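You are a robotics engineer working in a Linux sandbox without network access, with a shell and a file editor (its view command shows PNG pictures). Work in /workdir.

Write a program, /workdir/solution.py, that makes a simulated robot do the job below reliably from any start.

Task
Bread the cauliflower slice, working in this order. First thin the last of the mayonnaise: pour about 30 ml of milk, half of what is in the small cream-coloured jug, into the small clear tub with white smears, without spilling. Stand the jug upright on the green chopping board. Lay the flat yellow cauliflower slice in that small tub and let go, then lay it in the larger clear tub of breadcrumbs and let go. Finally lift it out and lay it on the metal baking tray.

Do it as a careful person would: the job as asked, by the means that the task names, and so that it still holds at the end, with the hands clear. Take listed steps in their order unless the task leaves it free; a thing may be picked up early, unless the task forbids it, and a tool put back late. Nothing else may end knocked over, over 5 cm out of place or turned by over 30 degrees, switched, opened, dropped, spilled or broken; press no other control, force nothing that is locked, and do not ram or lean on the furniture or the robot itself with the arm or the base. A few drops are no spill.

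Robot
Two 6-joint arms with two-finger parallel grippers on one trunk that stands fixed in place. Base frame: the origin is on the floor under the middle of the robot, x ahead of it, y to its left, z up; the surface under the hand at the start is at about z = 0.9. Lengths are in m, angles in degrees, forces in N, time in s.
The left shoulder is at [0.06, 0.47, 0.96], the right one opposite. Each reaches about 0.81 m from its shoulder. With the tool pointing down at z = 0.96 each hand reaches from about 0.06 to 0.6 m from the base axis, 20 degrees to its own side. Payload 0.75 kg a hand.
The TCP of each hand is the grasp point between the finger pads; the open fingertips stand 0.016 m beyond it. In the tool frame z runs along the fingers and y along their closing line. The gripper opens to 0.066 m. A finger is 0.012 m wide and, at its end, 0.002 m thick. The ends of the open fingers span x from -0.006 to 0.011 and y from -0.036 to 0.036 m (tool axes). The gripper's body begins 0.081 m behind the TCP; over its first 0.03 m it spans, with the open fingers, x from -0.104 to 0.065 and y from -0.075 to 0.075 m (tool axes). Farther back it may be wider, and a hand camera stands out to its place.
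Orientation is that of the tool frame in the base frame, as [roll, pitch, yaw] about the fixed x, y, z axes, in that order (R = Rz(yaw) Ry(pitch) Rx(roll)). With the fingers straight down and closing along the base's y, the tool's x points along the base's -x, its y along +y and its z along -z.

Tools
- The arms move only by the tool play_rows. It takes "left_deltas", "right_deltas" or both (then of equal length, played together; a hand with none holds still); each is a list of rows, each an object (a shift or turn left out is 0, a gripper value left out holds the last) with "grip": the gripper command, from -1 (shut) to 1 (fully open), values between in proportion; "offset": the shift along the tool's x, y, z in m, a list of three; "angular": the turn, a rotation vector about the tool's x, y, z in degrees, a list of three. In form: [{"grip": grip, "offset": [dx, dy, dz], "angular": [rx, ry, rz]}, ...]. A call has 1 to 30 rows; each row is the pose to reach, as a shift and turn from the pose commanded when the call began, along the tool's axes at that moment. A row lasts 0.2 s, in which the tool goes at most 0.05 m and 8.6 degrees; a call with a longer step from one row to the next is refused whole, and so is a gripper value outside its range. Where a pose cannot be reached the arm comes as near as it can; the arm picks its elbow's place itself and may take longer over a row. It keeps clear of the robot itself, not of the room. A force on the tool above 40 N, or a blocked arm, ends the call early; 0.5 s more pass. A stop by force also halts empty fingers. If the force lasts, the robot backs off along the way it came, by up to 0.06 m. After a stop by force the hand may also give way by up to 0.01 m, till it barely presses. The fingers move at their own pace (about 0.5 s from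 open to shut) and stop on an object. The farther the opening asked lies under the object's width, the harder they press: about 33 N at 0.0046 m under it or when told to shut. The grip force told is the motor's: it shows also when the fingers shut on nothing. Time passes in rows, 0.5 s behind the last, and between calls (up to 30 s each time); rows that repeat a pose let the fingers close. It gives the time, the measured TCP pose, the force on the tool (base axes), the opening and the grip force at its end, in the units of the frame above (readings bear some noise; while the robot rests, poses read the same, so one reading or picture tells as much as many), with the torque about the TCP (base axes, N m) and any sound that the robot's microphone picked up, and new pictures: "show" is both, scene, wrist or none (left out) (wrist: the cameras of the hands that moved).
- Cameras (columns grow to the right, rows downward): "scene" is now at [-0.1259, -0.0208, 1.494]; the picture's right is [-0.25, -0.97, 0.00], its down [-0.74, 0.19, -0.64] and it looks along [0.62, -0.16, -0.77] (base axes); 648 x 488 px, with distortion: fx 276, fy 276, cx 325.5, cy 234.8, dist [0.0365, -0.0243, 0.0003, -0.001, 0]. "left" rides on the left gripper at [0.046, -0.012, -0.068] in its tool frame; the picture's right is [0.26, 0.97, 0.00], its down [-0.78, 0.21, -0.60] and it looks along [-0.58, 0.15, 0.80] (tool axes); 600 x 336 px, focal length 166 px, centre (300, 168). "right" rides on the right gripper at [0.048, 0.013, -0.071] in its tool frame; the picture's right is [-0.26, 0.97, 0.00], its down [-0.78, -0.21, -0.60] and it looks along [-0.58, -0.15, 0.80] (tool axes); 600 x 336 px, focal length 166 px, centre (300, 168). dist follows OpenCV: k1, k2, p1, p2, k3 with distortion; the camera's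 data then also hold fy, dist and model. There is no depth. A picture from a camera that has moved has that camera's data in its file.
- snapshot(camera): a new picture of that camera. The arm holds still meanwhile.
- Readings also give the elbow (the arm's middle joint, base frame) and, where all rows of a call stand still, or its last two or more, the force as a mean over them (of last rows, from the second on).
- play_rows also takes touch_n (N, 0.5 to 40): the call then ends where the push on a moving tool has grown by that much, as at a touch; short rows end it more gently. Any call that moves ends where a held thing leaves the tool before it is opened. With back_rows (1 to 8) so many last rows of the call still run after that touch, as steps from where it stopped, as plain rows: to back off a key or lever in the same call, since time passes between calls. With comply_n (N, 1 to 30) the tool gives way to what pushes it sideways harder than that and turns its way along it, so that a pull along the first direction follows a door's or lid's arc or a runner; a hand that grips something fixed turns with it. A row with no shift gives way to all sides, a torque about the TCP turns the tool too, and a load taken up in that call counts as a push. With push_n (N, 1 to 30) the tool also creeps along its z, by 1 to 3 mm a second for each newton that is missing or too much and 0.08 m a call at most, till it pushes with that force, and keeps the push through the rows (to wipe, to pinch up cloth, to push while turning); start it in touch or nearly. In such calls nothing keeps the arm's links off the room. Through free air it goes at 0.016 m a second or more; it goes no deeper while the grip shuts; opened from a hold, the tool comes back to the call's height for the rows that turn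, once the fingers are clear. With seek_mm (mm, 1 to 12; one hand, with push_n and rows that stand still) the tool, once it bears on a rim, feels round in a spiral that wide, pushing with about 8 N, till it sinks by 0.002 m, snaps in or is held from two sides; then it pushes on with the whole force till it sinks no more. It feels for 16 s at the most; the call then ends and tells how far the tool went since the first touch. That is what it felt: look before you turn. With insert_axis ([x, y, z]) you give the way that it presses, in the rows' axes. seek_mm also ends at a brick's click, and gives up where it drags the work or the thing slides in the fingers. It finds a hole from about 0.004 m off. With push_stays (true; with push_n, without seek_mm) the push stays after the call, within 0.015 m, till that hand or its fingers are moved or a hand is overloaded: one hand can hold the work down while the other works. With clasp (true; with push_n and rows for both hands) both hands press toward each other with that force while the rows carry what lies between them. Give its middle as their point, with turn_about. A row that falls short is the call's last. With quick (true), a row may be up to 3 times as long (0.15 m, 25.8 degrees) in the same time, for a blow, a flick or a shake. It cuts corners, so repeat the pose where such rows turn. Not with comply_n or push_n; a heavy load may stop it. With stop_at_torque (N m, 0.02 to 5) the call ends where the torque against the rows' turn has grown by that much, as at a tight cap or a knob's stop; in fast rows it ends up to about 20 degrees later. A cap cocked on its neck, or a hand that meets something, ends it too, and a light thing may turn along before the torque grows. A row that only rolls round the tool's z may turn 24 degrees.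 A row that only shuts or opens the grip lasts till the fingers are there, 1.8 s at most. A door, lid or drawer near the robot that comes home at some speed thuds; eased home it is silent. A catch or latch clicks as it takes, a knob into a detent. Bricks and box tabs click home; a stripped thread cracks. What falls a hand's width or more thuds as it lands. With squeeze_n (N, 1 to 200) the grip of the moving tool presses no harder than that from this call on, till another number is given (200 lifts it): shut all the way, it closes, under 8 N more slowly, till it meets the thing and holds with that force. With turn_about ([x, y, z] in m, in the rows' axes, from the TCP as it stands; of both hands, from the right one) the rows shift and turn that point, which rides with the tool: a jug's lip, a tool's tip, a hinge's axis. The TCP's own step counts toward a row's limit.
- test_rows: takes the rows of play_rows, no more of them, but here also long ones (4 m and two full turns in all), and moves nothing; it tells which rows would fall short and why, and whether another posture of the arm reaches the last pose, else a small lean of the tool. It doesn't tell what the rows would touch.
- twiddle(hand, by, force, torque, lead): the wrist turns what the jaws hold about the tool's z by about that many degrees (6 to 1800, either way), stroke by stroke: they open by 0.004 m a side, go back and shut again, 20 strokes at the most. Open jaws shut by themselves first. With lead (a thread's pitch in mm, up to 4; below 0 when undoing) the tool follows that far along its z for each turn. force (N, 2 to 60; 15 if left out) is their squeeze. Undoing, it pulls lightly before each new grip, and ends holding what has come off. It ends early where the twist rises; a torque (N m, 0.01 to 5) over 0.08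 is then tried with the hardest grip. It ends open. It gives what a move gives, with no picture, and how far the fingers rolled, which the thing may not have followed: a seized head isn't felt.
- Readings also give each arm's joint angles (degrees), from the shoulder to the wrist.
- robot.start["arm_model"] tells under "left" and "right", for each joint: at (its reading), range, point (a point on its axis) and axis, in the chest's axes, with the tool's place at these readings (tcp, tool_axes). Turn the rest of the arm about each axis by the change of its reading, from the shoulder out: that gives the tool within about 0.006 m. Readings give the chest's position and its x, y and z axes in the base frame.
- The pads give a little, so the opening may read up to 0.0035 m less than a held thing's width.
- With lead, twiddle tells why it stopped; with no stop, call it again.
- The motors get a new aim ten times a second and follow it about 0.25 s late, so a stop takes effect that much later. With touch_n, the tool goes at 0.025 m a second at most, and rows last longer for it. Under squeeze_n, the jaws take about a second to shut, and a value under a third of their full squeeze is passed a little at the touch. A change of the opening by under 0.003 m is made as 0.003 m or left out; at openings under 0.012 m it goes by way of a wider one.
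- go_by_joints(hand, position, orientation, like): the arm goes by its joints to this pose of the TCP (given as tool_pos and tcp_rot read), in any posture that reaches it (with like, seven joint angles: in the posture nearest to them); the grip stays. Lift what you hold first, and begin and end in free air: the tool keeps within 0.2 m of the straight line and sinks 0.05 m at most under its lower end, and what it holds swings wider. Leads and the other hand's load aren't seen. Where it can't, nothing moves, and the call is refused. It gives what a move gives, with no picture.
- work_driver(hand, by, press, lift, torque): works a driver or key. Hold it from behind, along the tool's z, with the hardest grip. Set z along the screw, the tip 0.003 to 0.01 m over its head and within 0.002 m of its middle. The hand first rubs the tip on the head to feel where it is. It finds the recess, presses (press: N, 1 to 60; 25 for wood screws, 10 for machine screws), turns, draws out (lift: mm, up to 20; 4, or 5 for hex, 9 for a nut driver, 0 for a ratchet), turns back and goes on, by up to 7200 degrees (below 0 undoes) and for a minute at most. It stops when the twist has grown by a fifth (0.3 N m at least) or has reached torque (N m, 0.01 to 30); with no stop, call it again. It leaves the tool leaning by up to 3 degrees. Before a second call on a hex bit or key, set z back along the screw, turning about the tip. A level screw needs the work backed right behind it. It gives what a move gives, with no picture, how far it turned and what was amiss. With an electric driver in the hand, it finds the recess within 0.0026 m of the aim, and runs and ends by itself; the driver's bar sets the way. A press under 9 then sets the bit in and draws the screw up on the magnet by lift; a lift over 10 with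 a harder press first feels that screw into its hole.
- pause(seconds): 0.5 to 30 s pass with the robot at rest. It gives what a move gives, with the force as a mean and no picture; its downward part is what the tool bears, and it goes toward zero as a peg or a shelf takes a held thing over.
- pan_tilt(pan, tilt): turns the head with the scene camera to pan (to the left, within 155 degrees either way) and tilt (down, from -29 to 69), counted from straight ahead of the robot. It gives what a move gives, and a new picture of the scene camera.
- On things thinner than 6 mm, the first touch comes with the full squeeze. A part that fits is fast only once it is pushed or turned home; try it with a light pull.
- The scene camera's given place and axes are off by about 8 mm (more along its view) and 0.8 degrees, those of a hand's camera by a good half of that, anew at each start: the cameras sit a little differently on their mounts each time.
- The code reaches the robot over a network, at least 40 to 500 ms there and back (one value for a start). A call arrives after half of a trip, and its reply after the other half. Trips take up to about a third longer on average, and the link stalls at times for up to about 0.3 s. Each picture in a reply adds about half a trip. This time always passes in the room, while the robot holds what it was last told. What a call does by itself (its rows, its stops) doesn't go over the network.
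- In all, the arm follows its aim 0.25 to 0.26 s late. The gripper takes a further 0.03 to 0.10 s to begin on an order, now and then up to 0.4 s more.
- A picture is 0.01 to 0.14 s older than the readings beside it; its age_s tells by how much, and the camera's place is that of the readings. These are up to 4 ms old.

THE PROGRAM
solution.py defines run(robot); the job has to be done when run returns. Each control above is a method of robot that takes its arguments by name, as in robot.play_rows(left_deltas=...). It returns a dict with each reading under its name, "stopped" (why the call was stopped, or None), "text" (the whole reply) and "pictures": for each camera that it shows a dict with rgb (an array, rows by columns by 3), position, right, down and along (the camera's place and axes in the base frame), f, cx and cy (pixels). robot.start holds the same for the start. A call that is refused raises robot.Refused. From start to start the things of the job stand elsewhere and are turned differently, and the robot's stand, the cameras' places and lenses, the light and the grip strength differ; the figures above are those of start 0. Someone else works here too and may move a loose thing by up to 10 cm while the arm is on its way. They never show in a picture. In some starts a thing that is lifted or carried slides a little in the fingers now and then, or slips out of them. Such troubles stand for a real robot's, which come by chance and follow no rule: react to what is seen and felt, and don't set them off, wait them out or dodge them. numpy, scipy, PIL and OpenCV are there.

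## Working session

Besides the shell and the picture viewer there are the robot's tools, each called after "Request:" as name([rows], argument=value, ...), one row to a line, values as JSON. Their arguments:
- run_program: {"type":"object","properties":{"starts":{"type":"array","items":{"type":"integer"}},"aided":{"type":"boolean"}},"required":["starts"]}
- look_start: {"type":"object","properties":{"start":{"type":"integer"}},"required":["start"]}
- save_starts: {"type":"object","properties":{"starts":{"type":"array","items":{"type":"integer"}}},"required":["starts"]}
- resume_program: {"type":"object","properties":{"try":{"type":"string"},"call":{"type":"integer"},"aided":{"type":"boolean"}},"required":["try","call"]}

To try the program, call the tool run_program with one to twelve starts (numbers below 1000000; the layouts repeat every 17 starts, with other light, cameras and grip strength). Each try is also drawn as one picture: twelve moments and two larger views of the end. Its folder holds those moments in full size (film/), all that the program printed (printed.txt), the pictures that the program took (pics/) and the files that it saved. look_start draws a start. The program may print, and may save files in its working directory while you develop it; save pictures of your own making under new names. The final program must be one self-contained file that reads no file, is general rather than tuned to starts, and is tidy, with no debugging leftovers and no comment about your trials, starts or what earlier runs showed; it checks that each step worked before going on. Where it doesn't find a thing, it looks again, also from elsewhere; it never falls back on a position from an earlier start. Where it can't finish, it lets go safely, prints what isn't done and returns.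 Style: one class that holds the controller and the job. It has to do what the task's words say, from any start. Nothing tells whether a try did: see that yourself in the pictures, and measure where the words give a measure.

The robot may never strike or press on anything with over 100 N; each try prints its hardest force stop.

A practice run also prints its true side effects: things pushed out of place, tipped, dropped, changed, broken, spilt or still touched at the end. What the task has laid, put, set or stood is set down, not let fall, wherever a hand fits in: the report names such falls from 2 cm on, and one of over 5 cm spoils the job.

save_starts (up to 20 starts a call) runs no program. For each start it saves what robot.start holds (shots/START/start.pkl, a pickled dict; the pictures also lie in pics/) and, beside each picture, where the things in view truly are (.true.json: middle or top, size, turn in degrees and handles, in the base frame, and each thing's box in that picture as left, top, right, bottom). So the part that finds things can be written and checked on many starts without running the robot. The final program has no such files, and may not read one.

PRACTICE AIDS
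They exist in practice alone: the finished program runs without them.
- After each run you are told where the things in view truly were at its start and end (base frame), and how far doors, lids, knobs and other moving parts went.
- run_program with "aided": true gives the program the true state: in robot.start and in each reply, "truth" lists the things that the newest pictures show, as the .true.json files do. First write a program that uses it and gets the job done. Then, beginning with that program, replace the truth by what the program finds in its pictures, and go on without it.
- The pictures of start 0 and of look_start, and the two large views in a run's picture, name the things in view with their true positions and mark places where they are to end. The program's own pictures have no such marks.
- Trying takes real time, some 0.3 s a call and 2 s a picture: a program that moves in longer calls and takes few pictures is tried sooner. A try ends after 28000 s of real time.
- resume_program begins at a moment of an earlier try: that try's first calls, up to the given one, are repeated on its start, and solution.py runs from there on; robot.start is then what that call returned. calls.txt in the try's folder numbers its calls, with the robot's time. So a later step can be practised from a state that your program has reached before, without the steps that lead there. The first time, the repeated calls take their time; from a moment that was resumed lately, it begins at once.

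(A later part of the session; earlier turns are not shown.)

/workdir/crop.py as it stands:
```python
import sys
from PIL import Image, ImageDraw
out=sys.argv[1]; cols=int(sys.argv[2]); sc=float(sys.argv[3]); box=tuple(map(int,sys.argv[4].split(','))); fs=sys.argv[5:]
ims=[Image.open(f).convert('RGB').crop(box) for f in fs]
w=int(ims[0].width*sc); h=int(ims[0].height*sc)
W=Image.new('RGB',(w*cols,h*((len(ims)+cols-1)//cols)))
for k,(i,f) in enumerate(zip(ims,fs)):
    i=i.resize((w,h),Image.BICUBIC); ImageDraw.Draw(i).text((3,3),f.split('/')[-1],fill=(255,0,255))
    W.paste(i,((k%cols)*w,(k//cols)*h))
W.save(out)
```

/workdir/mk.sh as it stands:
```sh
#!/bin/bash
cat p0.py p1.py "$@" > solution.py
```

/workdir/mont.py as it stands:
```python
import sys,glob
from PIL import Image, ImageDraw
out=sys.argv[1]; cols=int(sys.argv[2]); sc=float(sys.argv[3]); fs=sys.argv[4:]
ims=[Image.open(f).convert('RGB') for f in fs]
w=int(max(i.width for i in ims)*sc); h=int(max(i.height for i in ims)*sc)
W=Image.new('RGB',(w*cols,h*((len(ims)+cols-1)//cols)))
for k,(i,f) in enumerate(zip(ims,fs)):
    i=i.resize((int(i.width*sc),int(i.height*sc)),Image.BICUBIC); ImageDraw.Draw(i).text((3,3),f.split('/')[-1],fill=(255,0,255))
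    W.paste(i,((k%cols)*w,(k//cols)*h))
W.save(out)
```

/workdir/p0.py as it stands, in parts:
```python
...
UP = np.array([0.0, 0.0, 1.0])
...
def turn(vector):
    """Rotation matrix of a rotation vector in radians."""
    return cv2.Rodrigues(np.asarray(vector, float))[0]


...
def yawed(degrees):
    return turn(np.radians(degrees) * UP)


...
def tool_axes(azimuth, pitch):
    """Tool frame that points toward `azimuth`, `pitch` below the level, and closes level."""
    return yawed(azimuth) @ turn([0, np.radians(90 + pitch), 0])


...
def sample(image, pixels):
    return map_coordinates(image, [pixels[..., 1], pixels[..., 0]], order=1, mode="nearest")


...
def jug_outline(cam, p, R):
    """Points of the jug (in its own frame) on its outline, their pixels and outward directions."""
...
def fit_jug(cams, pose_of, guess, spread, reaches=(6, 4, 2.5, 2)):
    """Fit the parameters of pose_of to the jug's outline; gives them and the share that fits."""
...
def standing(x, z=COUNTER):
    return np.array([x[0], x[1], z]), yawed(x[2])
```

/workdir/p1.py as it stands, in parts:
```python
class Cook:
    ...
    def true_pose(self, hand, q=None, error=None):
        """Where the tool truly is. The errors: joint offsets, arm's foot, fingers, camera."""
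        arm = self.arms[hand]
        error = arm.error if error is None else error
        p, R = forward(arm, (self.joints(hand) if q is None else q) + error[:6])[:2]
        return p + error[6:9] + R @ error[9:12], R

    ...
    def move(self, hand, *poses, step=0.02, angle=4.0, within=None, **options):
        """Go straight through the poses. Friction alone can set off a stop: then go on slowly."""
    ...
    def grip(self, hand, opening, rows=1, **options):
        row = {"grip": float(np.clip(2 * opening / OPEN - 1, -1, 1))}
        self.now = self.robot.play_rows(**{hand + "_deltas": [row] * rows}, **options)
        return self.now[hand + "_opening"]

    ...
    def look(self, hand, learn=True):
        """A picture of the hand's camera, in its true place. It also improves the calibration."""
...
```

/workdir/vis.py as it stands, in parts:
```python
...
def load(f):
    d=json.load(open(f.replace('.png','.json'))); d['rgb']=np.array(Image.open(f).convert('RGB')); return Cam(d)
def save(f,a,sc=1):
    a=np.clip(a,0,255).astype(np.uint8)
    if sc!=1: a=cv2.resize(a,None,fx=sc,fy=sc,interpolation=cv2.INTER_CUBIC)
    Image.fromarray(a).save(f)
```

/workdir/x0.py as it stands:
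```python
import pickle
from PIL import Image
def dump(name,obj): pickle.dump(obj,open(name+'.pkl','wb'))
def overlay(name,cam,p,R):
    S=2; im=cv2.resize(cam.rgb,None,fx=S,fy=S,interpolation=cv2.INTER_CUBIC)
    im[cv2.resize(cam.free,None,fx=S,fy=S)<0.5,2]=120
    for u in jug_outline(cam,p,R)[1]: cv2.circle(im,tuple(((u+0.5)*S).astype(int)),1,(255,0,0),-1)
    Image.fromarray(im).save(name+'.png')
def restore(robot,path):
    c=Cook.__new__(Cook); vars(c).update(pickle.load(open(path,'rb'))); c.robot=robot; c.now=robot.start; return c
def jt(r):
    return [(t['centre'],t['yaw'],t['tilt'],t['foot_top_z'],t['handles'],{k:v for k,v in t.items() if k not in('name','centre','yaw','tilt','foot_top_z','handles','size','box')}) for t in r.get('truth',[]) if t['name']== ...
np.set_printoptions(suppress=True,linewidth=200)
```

Request:
run_program(starts=[0], aided=true)

```text
start 0: the program ran to its end; ended at 56 s after 17 calls; force stops 0; side effects: none; picture: runs/010_start0/film.png
truly, at the start (base frame, m): milk jug middle [0.518, -0.04, 0.95], turned 0.0 degrees; mayonnaise tub middle [0.42, -0.17, 0.92], turned -90.0 degrees; chopping board top [0.388, 0.211, 0.907], turned 16.0 degrees; narrow cauliflower slice middle [0.3, -0.01, 0.908], turned 67.0 degrees; mayo tub top [0.42, -0.17, 0.904], turned -90.0 degrees; crumb tub top [0.336, -0.48, 0.904], turned -87.0 degrees; tray top [0.67, -0.25, 0.904], turned -90.0 degrees; crumb tub middle [0.336, -0.48, 0.926], turned -87.0 degrees; chopping board middle [0.388, 0.211, 0.903], turned 16.0 degrees; top right drawer unit drawer middle [0.459, -0.4, 0.781], slid to 0.0 (shut 0.0, open 0.475)
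truly, at the end (base frame, m): milk jug middle [0.518, -0.04, 0.95], turned 0.0 degrees; mayonnaise tub middle [0.42, -0.17, 0.92], turned -90.0 degrees; chopping board top [0.388, 0.211, 0.907], turned 16.0 degrees; narrow cauliflower slice middle [0.3, -0.01, 0.908], turned 67.0 degrees; mayo tub top [0.42, -0.17, 0.904], turned -90.0 degrees; crumb tub top [0.336, -0.48, 0.904], turned -87.0 degrees; tray top [0.67, -0.25, 0.904], turned -90.0 degrees; baking tray middle [0.67, -0.25, 0.909], turned -90.0 degrees; herb jar lid middle [0.73, 0.05, 1.028], turned -90.0 degrees; herb jar middle [0.73, 0.05, 0.967], turned -90.0 degrees; topping canister lid middle [0.827, 0.078, 1.011], turned -70.0 degrees; grated topping canister middle [0.827, 0.078, 0.956], turned -70.0 degrees; jar of pasta sauce middle [0.87, -0.24, 0.979], turned -80.0 degrees; breadcrumb canister lid middle [0.9, -0.13, 1.019], turned -100.0 degrees; breadcrumb canister middle [0.9, -0.13, 0.96], turned -100.0 degrees; lid middle [0.87, -0.24, 1.054], turned -80.0 degrees
truly, parts that move: top right drawer unit drawer slides from 0 (shut) to 475 (open) mm: 0 at the start, 0 to 0 on the way, 0 at the end
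8.2 calib 1 73 1 [ 0.6 -0.6  0.3 -3.1 -0.5 -0.2] [-0.3 -0.1 -0.1  0.1 -0.   0.1 -2.1 -0.7  5.8] [-1.2 -2.4  0. ] 0.48
8.2 calib 1 70 1 [ 0.5 -0.6  0.2 -2.8 -0.5 -0. ] [-0.2 -0.  -0.1  0.1  0.   0.1 -2.  -1.2  6.6] [-0.5 -2.2  0.2] 0.27
8.2 calib 1 70 1 [ 0.5 -0.6  0.2 -2.9 -0.5 -0. ] [-0.3 -0.  -0.1  0.1  0.   0.1 -2.  -1.2  6.6] [-0.5 -2.2  0.2] 0.27
19.6 calib 2 73 2 [ 0.6  1.3 -1.6 -2.7 -0.3 -0.3] [-1.   0.2  0.1  0.6  0.2 -0.1 -1.8 -1.7  6.7] [ 0.3 -5.8  6.8] 0.33
19.6 calib 2 71 2 [ 0.7  1.2 -1.5 -2.8 -0.4 -0.3] [-1.   0.2  0.1  0.6  0.1 -0.1 -1.9 -1.6  6.7] [ 0.2 -5.7  6.5] 0.33
29.6 calib 3 68 3 [ 0.9  1.3 -2.1 -3.1  0.1  0.1] [-0.8 -0.1 -0.4  1.5  1.5  0.2 -2.3 -1.3  6.8] [-2.  -6.1  2.7] 0.39
29.6 calib 3 69 3 [ 0.9  1.3 -2.  -3.1 -0.   0.1] [-0.8 -0.1 -0.4  1.5  1.6  0.1 -2.3 -1.3  6.8] [-1.7 -5.9  2.8] 0.39
[  24.51604137   21.29379658   60.64692726 -148.46266812  -78.85492356  124.6504876 ] clock: 42.1
left_tool_pos: [0.2909, 0.6003, 1.1777]
left_tcp_rot: [179.9, 1.5, -150.1]
left_ft_force: [-2.2, -0.8, -0.1]
left_torque: [0.0, -0.05, -0.04]
left_opening: 0.066
left_grip_force: 0.1
left_joint angles: [-29.4, -14.7, 0.0, 82.7, -0.1, 110.5, 0.5]
left_elbow: [0.0441, 0.4611, 1.2651]
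right_tool_pos: [0.4935, -0.1599, 1.1]
right_tcp_rot: [176.6, 36.7, -102.2]
right_ft_force: [-18.4, -7.4, -8.4]
right_torque: [0.24, -0.25, -0.13]
right_opening: 0.066
right_grip_force: 0.0
right_joint angles: [24.5, 21.3, 0.0, 60.6, -148.5, -78.9, 124.6]
right_elbow: [0.2102, -0.4021, 1.218]
chest position: [0.0002, -0.0001, 0.96]
chest axes: [[1.0, 0.0, 0.0], [0.0, 1.0, 0.0], [0.0, 0.0, 1.0]]
head pan, tilt: [-12.1, 47.1]
42.1 calib 4 54 4 [ 0.9  0.6 -0.6 -2.9 -0.8  0.2] [-0.8  0.2  0.8  1.4  1.4 -0.4 -2.2 -1.3  6.8] [ 0.1 -5.2  4.1] 0.4
42.1 calib 4 66 4 [ 0.9  0.7 -0.6 -2.9 -0.8  0.2] [-0.8  0.2  0.8  1.5  1.4 -0.4 -2.2 -1.3  6.8] [ 0.3 -5.2  4.4] 0.39
49.4 calib 5 24 4 [ 1.   0.2 -0.1 -2.9 -0.8  0.3] [-0.8  0.6 -2.7  1.5  0.7 -1.9 -2.2 -1.4  6.8] [ 2.9 -4.2  7.1] 0.55
jug [ 0.49940261 -0.04599443 -1.79506643] 0.6054054054054054
53.6 settle [-2.   1.  -0.4] [-0.5 -0.1  0.3]
54.5 settle [-1.2  0.7 -2.7] [-0.4  0.2  0.1]
55.4 settle [ 0.9 -0.3  1. ] [-0.2 -0.2  0.2]
jug [ 0.49947243 -0.04703052 -1.04227395] 0.6712328767123288
```

```bash
cd /workdir && cat > x5.py <<'E'
def run(robot):
    c=restore(robot,'/workdir/runs/010_start0/state.pkl'); h='right'; c.note=lambda *w: None
    jug=pickle.load(open('/workdir/runs/010_start0/jug.pkl','rb')); off=jug-[0.498,-0.04,0]
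    def true():
        return jt(robot.snapshot(camera='scene'))[0]
    for k,(depth,phi,op) in enumerate([(0.006,0,0.032),(0.012,0,0.03),(0.006,25,0.032),(0.006,45,0.032),(0.012,25,0.03)]):
        t=true(); jug=np.r_[np.array(t[0][:2])-(yawed(t[1])@[0.02,0,0])[:2],t[1]]+off
        J,RJ=standing(jug); S=turn([0,-np.radians(phi),0])
        R=RJ@S@tool_axes(90,25-0.2*phi); bar=np.array([0.047,0,0.063])+S@[0.024,0,0]
        G=J+RJ@(bar-S@[0.002,0,0])+depth*R[:,2]
        c.grip(h,op)
        c.move(h,(G-0.06*R[:,2],R),within=0.002)
        c.move(h,(G-0.035*R[:,2],R),step=0.008,within=0.0015)
        c.move(h,(G,R),step=0.006,within=0.0015); print(k,depth,phi,'in',true()[:3]); v=c.look(h,False); overlay('a%d'%k,v,J,RJ)
        o=c.grip(h,0,rows=4); print('  shut',o,c.now['right_grip_force'],true()[:3])
        c.move(h,(G+0.04*UP,R),step=0.008); c.now=robot.pause(seconds=1); print('  up',c.now['right_opening'],true()[:5]); v=c.look(h,False); overlay('b%d'%k,v,J+0.04*UP,RJ)
        c.now=robot.pause(seconds=10); print('  later',c.now['right_opening'],true()[:5])
        c.move(h,(G,R),step=0.004); print('  down',true()[:3])
        c.grip(h,op,rows=3); c.move(h,(G-0.06*R[:,2],R),step=0.008)
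E
./mk.sh x0.py x5.py
```

```text
(no output)
```

Request:
resume_program(try="010_start0", call=17, aided=true)

```text
start 0: the program crashed; ended at 114 s after 44 calls; force stops 0; side effects: milk jug is still touched; picture: runs/011_start0/film.png
truly, at the start (base frame, m): milk jug middle [0.518, -0.04, 0.95], turned 0.0 degrees; mayonnaise tub middle [0.42, -0.17, 0.92], turned -90.0 degrees; chopping board top [0.388, 0.211, 0.907], turned 16.0 degrees; narrow cauliflower slice middle [0.3, -0.01, 0.908], turned 67.0 degrees; mayo tub top [0.42, -0.17, 0.904], turned -90.0 degrees; crumb tub top [0.336, -0.48, 0.904], turned -87.0 degrees; tray top [0.67, -0.25, 0.904], turned -90.0 degrees; crumb tub middle [0.336, -0.48, 0.926], turned -87.0 degrees; chopping board middle [0.388, 0.211, 0.903], turned 16.0 degrees; top right drawer unit drawer middle [0.459, -0.4, 0.781], slid to 0.0 (shut 0.0, open 0.475)
truly, at the end (base frame, m): milk jug middle [0.523, -0.037, 0.952], turned 13.0 degrees; mayonnaise tub middle [0.42, -0.17, 0.92], turned -90.0 degrees; chopping board top [0.388, 0.211, 0.907], turned 16.0 degrees; narrow cauliflower slice middle [0.3, -0.01, 0.908], turned 67.0 degrees; mayo tub top [0.42, -0.17, 0.904], turned -90.0 degrees; tray top [0.67, -0.25, 0.904], turned -90.0 degrees; herb jar middle [0.73, 0.05, 0.967], turned -90.0 degrees; herb jar lid middle [0.73, 0.05, 1.028], turned -90.0 degrees; baking tray middle [0.67, -0.25, 0.909], turned -90.0 degrees; grated topping canister middle [0.827, 0.078, 0.956], turned -70.0 degrees; topping canister lid middle [0.827, 0.078, 1.011], turned -70.0 degrees; chopping board middle [0.388, 0.211, 0.903], turned 16.0 degrees; spare lid middle [0.85, 0.155,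 0.906], turned -90.0 degrees; breadcrumb canister middle [0.9, -0.13, 0.96], turned -100.0 degrees; breadcrumb canister lid middle [0.9, -0.13, 1.019], turned -100.0 degrees; jar of pasta sauce middle [0.87, -0.24, 0.979], turned -80.0 degrees
truly, parts that move: top right drawer unit drawer slides from 0 (shut) to 475 (open) mm: 0 at the start, 0 to 0 on the way, 0 at the end
0 0.006 0 in ([0.518, -0.04, 0.95], 0.0, 0)
  shut 0.0099 32.9 ([0.515, -0.039, 0.952], 0.0, 3)
  up 0.0096 ([0.519, -0.042, 0.977], 0.0, 6, [0.92, 1.034], [[0.571, -0.041, 0.995]])
  later 0.0094 ([0.519, -0.043, 0.983], 0.0, 7, [0.925, 1.041], [[0.571, -0.041, 1.001]])
  down ([0.52, -0.044, 0.953], 1.0, 6)
1 0.012 0 in ([0.525, -0.038, 0.95], 12.0, 3)
  shut 0.0172 33.3 ([0.523, -0.037, 0.952], 13.0, 2)
Traceback (most recent call last):
  File "solution.py", line 588, in run
    c.move(h,(G+0.04*UP,R),step=0.008); c.now=robot.pause(seconds=1); print('  up',c.now['right_opening'],true()[:5]); v=c.look(h,False); overlay('b%d'%k,v,J+0.04*UP,RJ)
    ~~~~~~^^^^^^^^^^^^^^^^^^^^^^^^^^^^
  File "solution.py", line 421, in move
    raise RuntimeError("the arm can't reach a place that it needs")
RuntimeError: the arm can't reach a place that it needs
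```

```bash
cd /workdir && P=runs/011_start0; python3 mont.py v/a.png 2 0.7 $P/a0.png $P/b0.png $P/a1.png
```

```text
(no output)
```

View /workdir/v/a.png

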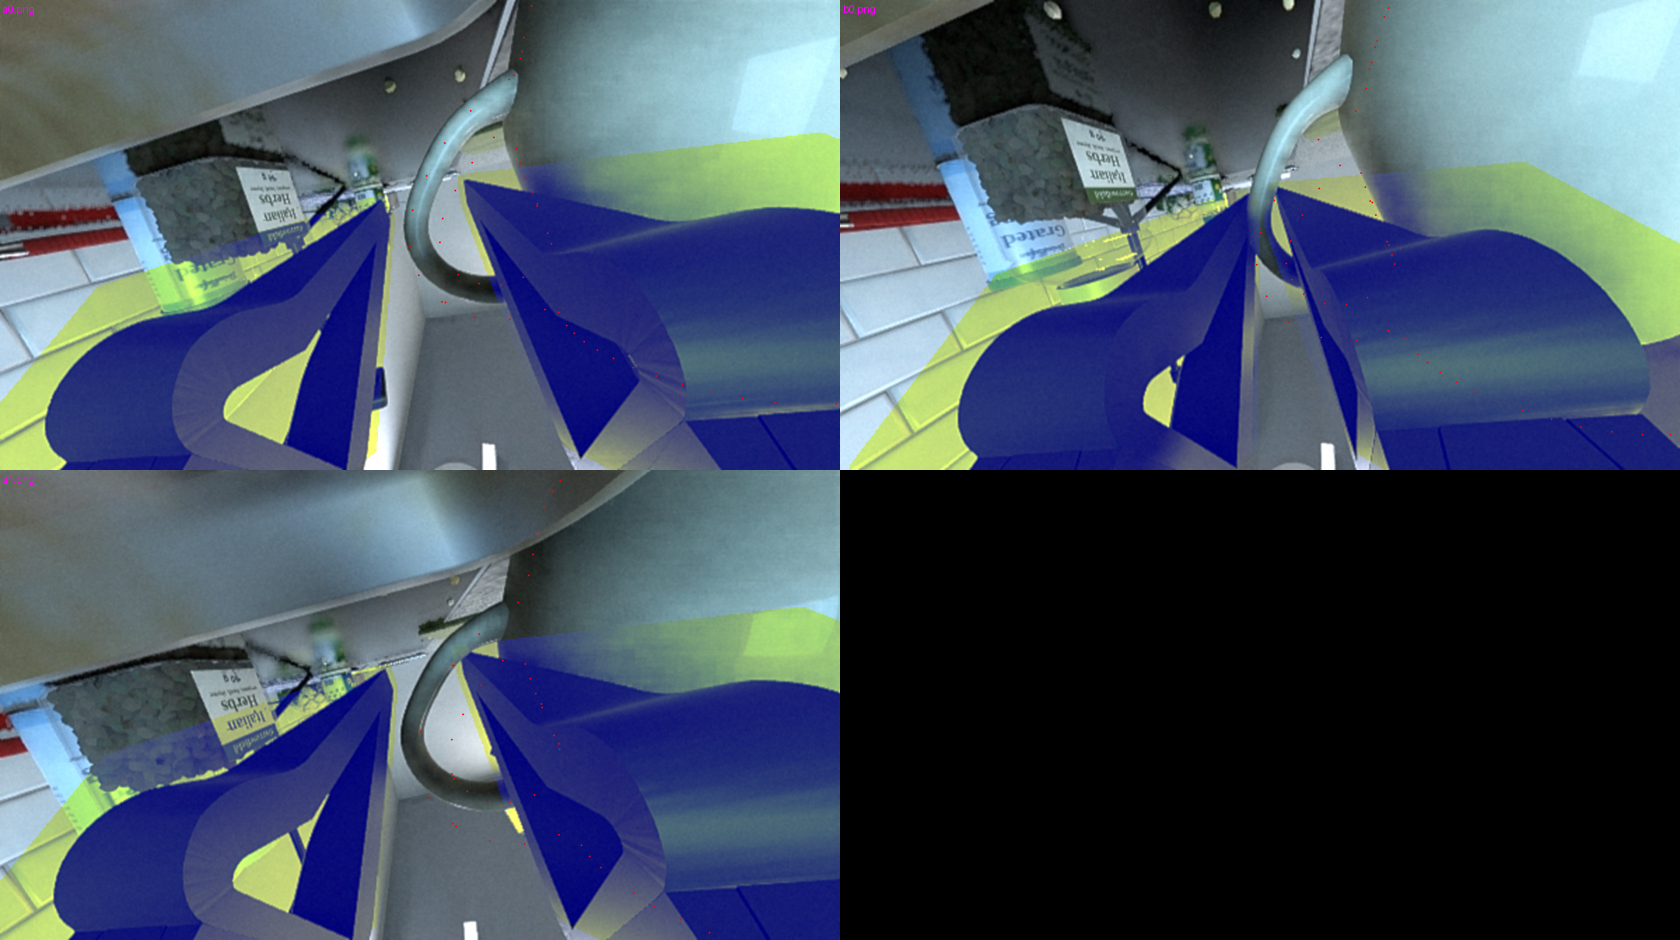

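```bash
cd /workdir && cat > x5.py <<'E'
def run(robot):
    c=restore(robot,'/workdir/runs/010_start0/state.pkl'); h='right'; c.note=lambda *w: None
    jug=pickle.load(open('/workdir/runs/010_start0/jug.pkl','rb'))
    J,RJ=standing(jug); R=RJ@tool_axes(85,25); G=J+RJ@[0.068,0.0,0.064]
    V=[c.look(h,False)]; P=[c.true_pose(h)]
    c.grip(h,0.034)
    for d in (0.09,0.06,0.045,0.03,0.015,0.0):
        c.move(h,(G-d*R[:,2],R),step=0.008,within=0.002); V.append(c.look(h,False)); P.append(c.true_pose(h))
    dump('V',(V,P,jug))
E
./mk.sh x0.py x5.py
```

```text
(no output)
```

Request:
resume_program(try="010_start0", call=17, aided=true)

```text
start 0: the program ran to its end; ended at 73 s after 21 calls; force stops 0; side effects: milk jug is still touched; picture: runs/012_start0/film.png
truly, at the start (base frame, m): milk jug middle [0.518, -0.04, 0.95], turned 0.0 degrees; mayonnaise tub middle [0.42, -0.17, 0.92], turned -90.0 degrees; chopping board top [0.388, 0.211, 0.907], turned 16.0 degrees; narrow cauliflower slice middle [0.3, -0.01, 0.908], turned 67.0 degrees; mayo tub top [0.42, -0.17, 0.904], turned -90.0 degrees; crumb tub top [0.336, -0.48, 0.904], turned -87.0 degrees; tray top [0.67, -0.25, 0.904], turned -90.0 degrees; crumb tub middle [0.336, -0.48, 0.926], turned -87.0 degrees; chopping board middle [0.388, 0.211, 0.903], turned 16.0 degrees; top right drawer unit drawer middle [0.459, -0.4, 0.781], slid to 0.0 (shut 0.0, open 0.475)
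truly, at the end (base frame, m): milk jug middle [0.518, -0.04, 0.95], turned 0.0 degrees; mayonnaise tub middle [0.42, -0.17, 0.92], turned -90.0 degrees; chopping board top [0.388, 0.211, 0.907], turned 16.0 degrees; narrow cauliflower slice middle [0.3, -0.01, 0.908], turned 67.0 degrees; mayo tub top [0.42, -0.17, 0.904], turned -90.0 degrees; crumb tub top [0.336, -0.48, 0.904], turned -87.0 degrees; tray top [0.67, -0.25, 0.904], turned -90.0 degrees; herb jar middle [0.73, 0.05, 0.967], turned -90.0 degrees; herb jar lid middle [0.73, 0.05, 1.028], turned -90.0 degrees; baking tray middle [0.67, -0.25, 0.909], turned -90.0 degrees; grated topping canister middle [0.827, 0.078, 0.956], turned -70.0 degrees; topping canister lid middle [0.827, 0.078, 1.011], turned -70.0 degrees; chopping board middle [0.388, 0.211, 0.903], turned 16.0 degrees; breadcrumb canister middle [0.9, -0.13, 0.96], turned -100.0 degrees; breadcrumb canister lid middle [0.9, -0.13, 1.019], turned -100.0 degrees; spare lid middle [0.85, 0.155, 0.906], turned -90.0 degrees
truly, parts that move: top right drawer unit drawer slides from 0 (shut) to 475 (open) mm: 0 at the start, 0 to 0 on the way, 0 at the end
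```

```bash
cd /workdir && cat > t4.py <<'E'
exec(open('p0.py').read()+open('p1.py').read()+open('x0.py').read())
def overlay(name,cam,p,R):
    S=2; im=cv2.resize(cam.rgb,None,fx=S,fy=S,interpolation=cv2.INTER_CUBIC)
    for u in jug_outline(cam,p,R)[1]: cv2.circle(im,tuple(((u+0.5)*S).astype(int)),2,(255,0,0) if sample(cam.free,u[None])[0]>.5 else (0,255,0),-1)
    Image.fromarray(im).save(name+'.png')
V,P,jug=pickle.load(open('runs/012_start0/V.pkl','rb'))
f=lambda x:standing(x,x[3])
for k,v in enumerate(V):
    x,sh=fit_jug([v],f,np.r_[jug,.9],np.array([.02,.02,20,.01]),(10,6,4,2.5,2)); print(k,np.round(x,4),sh,np.round(P[k][0],4))
    overlay('v/o%d'%k,v,*f(x))
x,sh=fit_jug(V[:5],f,np.r_[jug,.9],np.array([.02,.02,20,.01]),(10,6,4,2.5,2)); print(x,sh)
E
python3 t4.py; python3 mont.py v/a.png 2 0.75 v/o1.png v/o2.png v/o3.png v/o4.png v/o5.png v/o6.png
```

```text
0 [ 0.5019 -0.0451  3.188   0.8969] 0.47058823529411764 [ 0.5622 -0.1027  0.9911]
1 [ 0.502  -0.0456  4.284   0.8967] 0.6491228070175439 [ 0.5585 -0.1293  1.0035]
2 [ 0.5022 -0.0448  2.1738  0.8976] 0.5306122448979592 [ 0.5624 -0.1008  0.9896]
3 [ 0.5029 -0.046   0.8506  0.8995] 0.5 [ 0.5646 -0.0893  0.9827]
4 [ 0.5031 -0.0525  8.6022  0.8999] 0.3235294117647059 [ 0.5647 -0.0755  0.9759]
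5 [ 0.5049 -0.0519  3.0405  0.9025] 0.34375 [ 0.5665 -0.0629  0.9701]
6 [ 0.5063 -0.0469 -2.4362  0.9038] 0.44 [ 0.569  -0.0488  0.9645]
[ 0.50197735 -0.04503588  4.16114154  0.89667522] 0.5021834061135371
```

View /workdir/v/a.png

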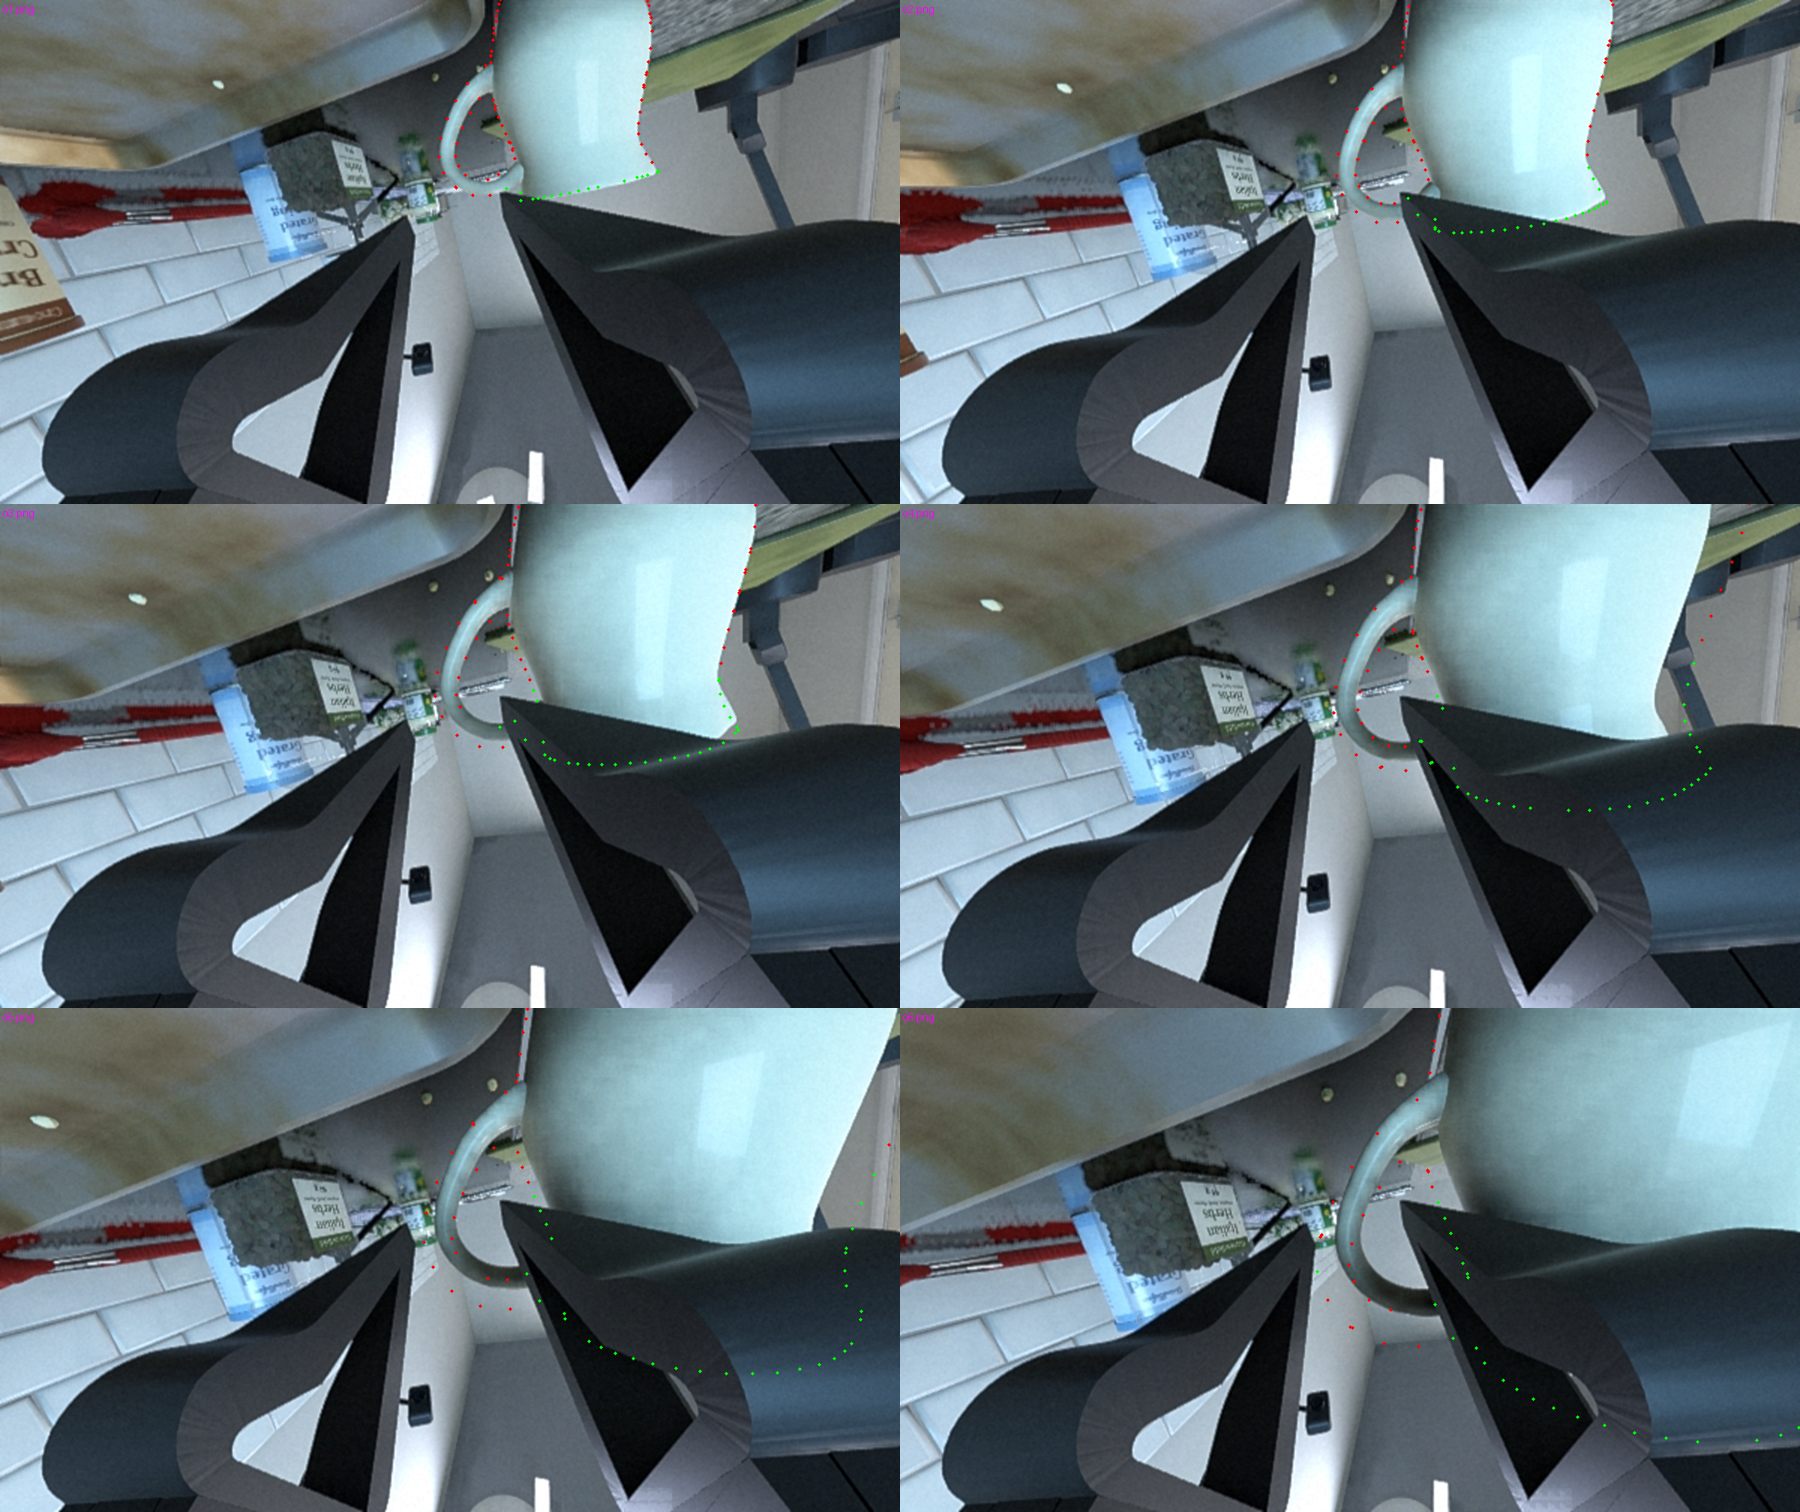

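```bash
cd /workdir && python3 crop.py v/a.png 2 2.2 540,0,940,330 v/o1.png v/o2.png
```

```text
(no output)
```

View /workdir/v/a.png

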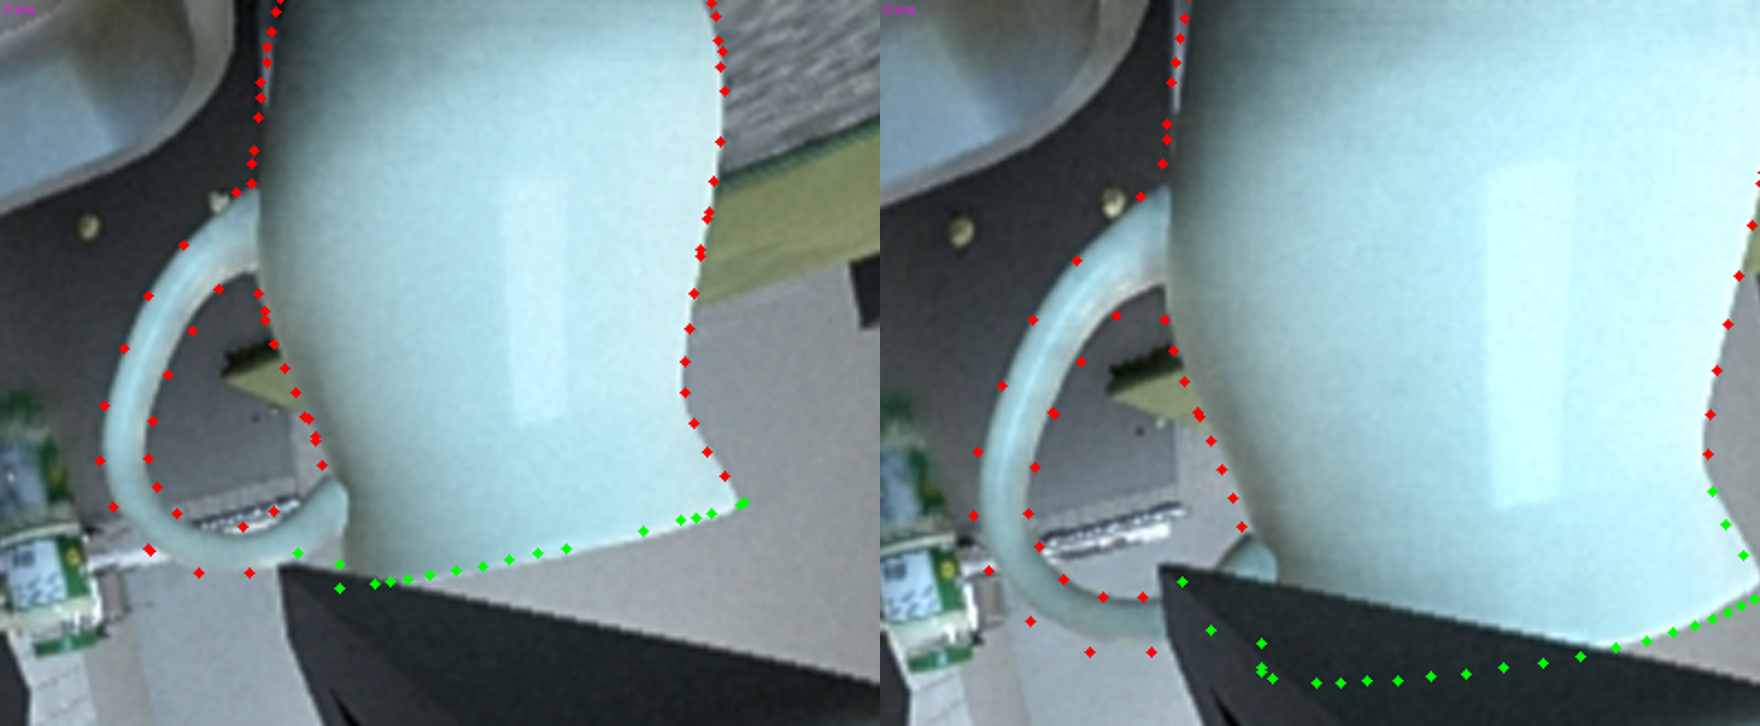

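```bash
cd /workdir && cat vis.py | head -60; cat jugfit.py | head -70; python3 - <<'E'
import pickle,sys
sys.path.insert(0,'/workdir')
d=pickle.load(open('cams3.pkl','rb')); print(type(d),len(d))
k=list(d)[0] if isinstance(d,dict) else 0
print(k,type(d[k]),vars(d[k]).keys() if hasattr(d[k],'__dict__') else d[k])
E
```

```text
import numpy as np, cv2, json, pickle, glob
from PIL import Image
from kin import *
from scipy.optimize import least_squares
class Cam:
    def __init__(s,d):
        s.rgb=d['rgb']; s.p=np.array(d['position'],float)
        s.R=Rot.from_matrix(np.array([d['right'],d['down'],d['along']],float).T).as_matrix()
        s.f=np.array([d['f'],d.get('fy',d['f'])]); s.c=np.array([d['cx'],d['cy']])-0.5
        s.dist=np.array(d.get('dist',np.zeros(5)),float)
    def moved(s,x):
        import copy
        c=copy.copy(s); c.p=s.p+x[:3]; c.R=rv(x[3:6])@s.R; return c
    def proj(s,P):
        Q=(np.asarray(P,float)-s.p)@s.R; z=np.maximum(Q[...,2],1e-3); x=Q[...,0]/z; y=Q[...,1]/z
        if s.dist.any():
            k1,k2,p1,p2,k3=s.dist; r=np.minimum(x*x+y*y,2.5); g=1+r*(k1+r*(k2+r*k3))
            x,y=x*g+2*p1*x*y+p2*(r+2*x*x),y*g+p1*(r+2*y*y)+2*p2*x*y
        return np.stack([x,y],-1)*s.f+s.c
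    def ray(s,uv):
        uv=np.asarray(uv,float); n=(uv-s.c)/s.f
        if s.dist.any():
            n=cv2.undistortPoints(n.reshape(-1,1,2),np.eye(3),s.dist).reshape(uv.shape)
        return np.concatenate([n,np.ones(n.shape[:-1]+(1,))],-1)@s.R.T
    def hit(s,uv,z):
        d=s.ray(uv); return s.p+d*((z-s.p[2])/d[...,2:3])
    def ortho(s,x0,x1,y0,y1,z,res,img=None):
        X,Y=np.meshgrid(np.arange(x1,x0,-res),np.arange(y1,y0,-res),indexing='ij')
        uv=s.proj(np.stack([X,Y,np.full_like(X,z)],-1)).astype(np.float32)
        return cv2.remap(s.rgb if img is None else img,uv[...,0],uv[...,1],cv2.INTER_CUBIC)
def load(f):
    d=json.load(open(f.replace('.png','.json'))); d['rgb']=np.array(Image.open(f).convert('RGB')); return Cam(d)
def save(f,a,sc=1):
    a=np.clip(a,0,255).astype(np.uint8)
    if sc!=1: a=cv2.resize(a,None,fx=sc,fy=sc,interpolation=cv2.INTER_CUBIC)
    Image.fromarray(a).save(f)
from ba import *
from scipy.interpolate import CubicSpline
C=pickle.load(open('cams3.pkl','rb'))
Z=np.array([0,0.008,0.02,0.035,0.05,0.062,0.072,0.082,0.091,0.1])
def sil(cam,x):
    sp=CubicSpline(Z,x[2:]); z=np.linspace(0.001,0.099,50); r=sp(z); dr=sp(z,1)
    d=cam.p-[x[0],x[1],0.9]; D=np.hypot(d[0],d[1]); a0=np.arctan2(d[1],d[0])
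    c=(r+dr*(d[2]-z))/D; ok=np.abs(c)<0.98; P=[];N=[];A=[]
    for sg in(1,-1):
        a=a0+sg*np.arccos(np.clip(c,-1,1)); P.append(np.c_[x[0]+r*np.cos(a),x[1]+r*np.sin(a),0.9+z]); N.append(np.c_[np.cos(a),np.sin(a),-dr]); A.append(a)
    A=np.concatenate(A); zz=np.r_[z,z]
    ok=np.r_[ok,ok]&~((np.cos(A)<-0.5)&(zz>0.078))
    return np.vstack(P),np.vstack(N),ok
def rim(x,z=0.1,i=-1):
    a=np.radians(np.linspace(-115,115,40)); N=np.c_[np.cos(a),np.sin(a),0*a]; return N*x[i]+[x[0],x[1],0.9+z],N
x=np.r_[0.498,-0.04,0.022,0.028,0.034,0.0375,0.036,0.032,0.028,0.0255,0.026,0.029]
ks=[0,5,10,11,12,13,16]
for it in range(6):
    obs=[]
    for k in ks:
        c=C[k]; P,N,ok=sil(c,x); uv=c.proj(P); n=c.proj(P+N*1e-4)-uv
        m=N@c.R; n=m[:,:2]/np.linalg.norm(m[:,:2],axis=1)[:,None]
        s=np.arange(-5+it*0.5,5.1-it*0.5,0.25); q=uv[:,None]+s[None,:,None]*n[:,None]
        v=map_coordinates(c.rgb.mean(2),[q[...,1],q[...,0]],order=1); d=v[:,:-6]-v[:,6:]; j=d.argmax(1)+3
        ok&=d.max(1)>25; obs.append((k,ok,uv+s[j][:,None]*n,n))
    def res(x):
        return np.concatenate([((C[k].proj(sil(C[k],x)[0])-t)*n).sum(1)[ok] for k,ok,t,n in obs]+[np.diff(x[2:],3)/0.004])
    r=least_squares(res,x,loss='cauchy',f_scale=0.7); x=r.x
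print(np.round(x,4),np.median(abs(r.fun)))
ims=[]
for k in [0,5,10,11,12,13,16,18,19,20]:
    c=C[k]; S=4 if k else 8; u=c.proj([x[0]+0.01,x[1],0.96]).round().astype(int); h=240//S
    im=cv2.resize(cv2.getRectSubPix(c.rgb,(2*h+1,2*h+1),tuple(map(float,u))),None,fx=S,fy=S,interpolation=cv2.INTER_CUBIC)[:480,:480].copy()
    P,N,ok=sil(c,x)
    for p in np.vstack([P[ok],rim(x)[0],rim(x,0,2)[0][::3]]): cv2.circle(im,tuple(((c.proj(p)-u+h+0.5)*S).astype(int)),1,(255,0,0),-1)
    ims.append(cv2.resize(im,(384,384),interpolation=cv2.INTER_AREA))
save('v/a.png',np.vstack([np.hstack(ims[:5]),np.hstack(ims[5:])]))
<class 'dict'> 21
0 <class 'vis.Cam'> dict_keys(['rgb', 'p', 'R', 'f', 'c', 'dist'])
```

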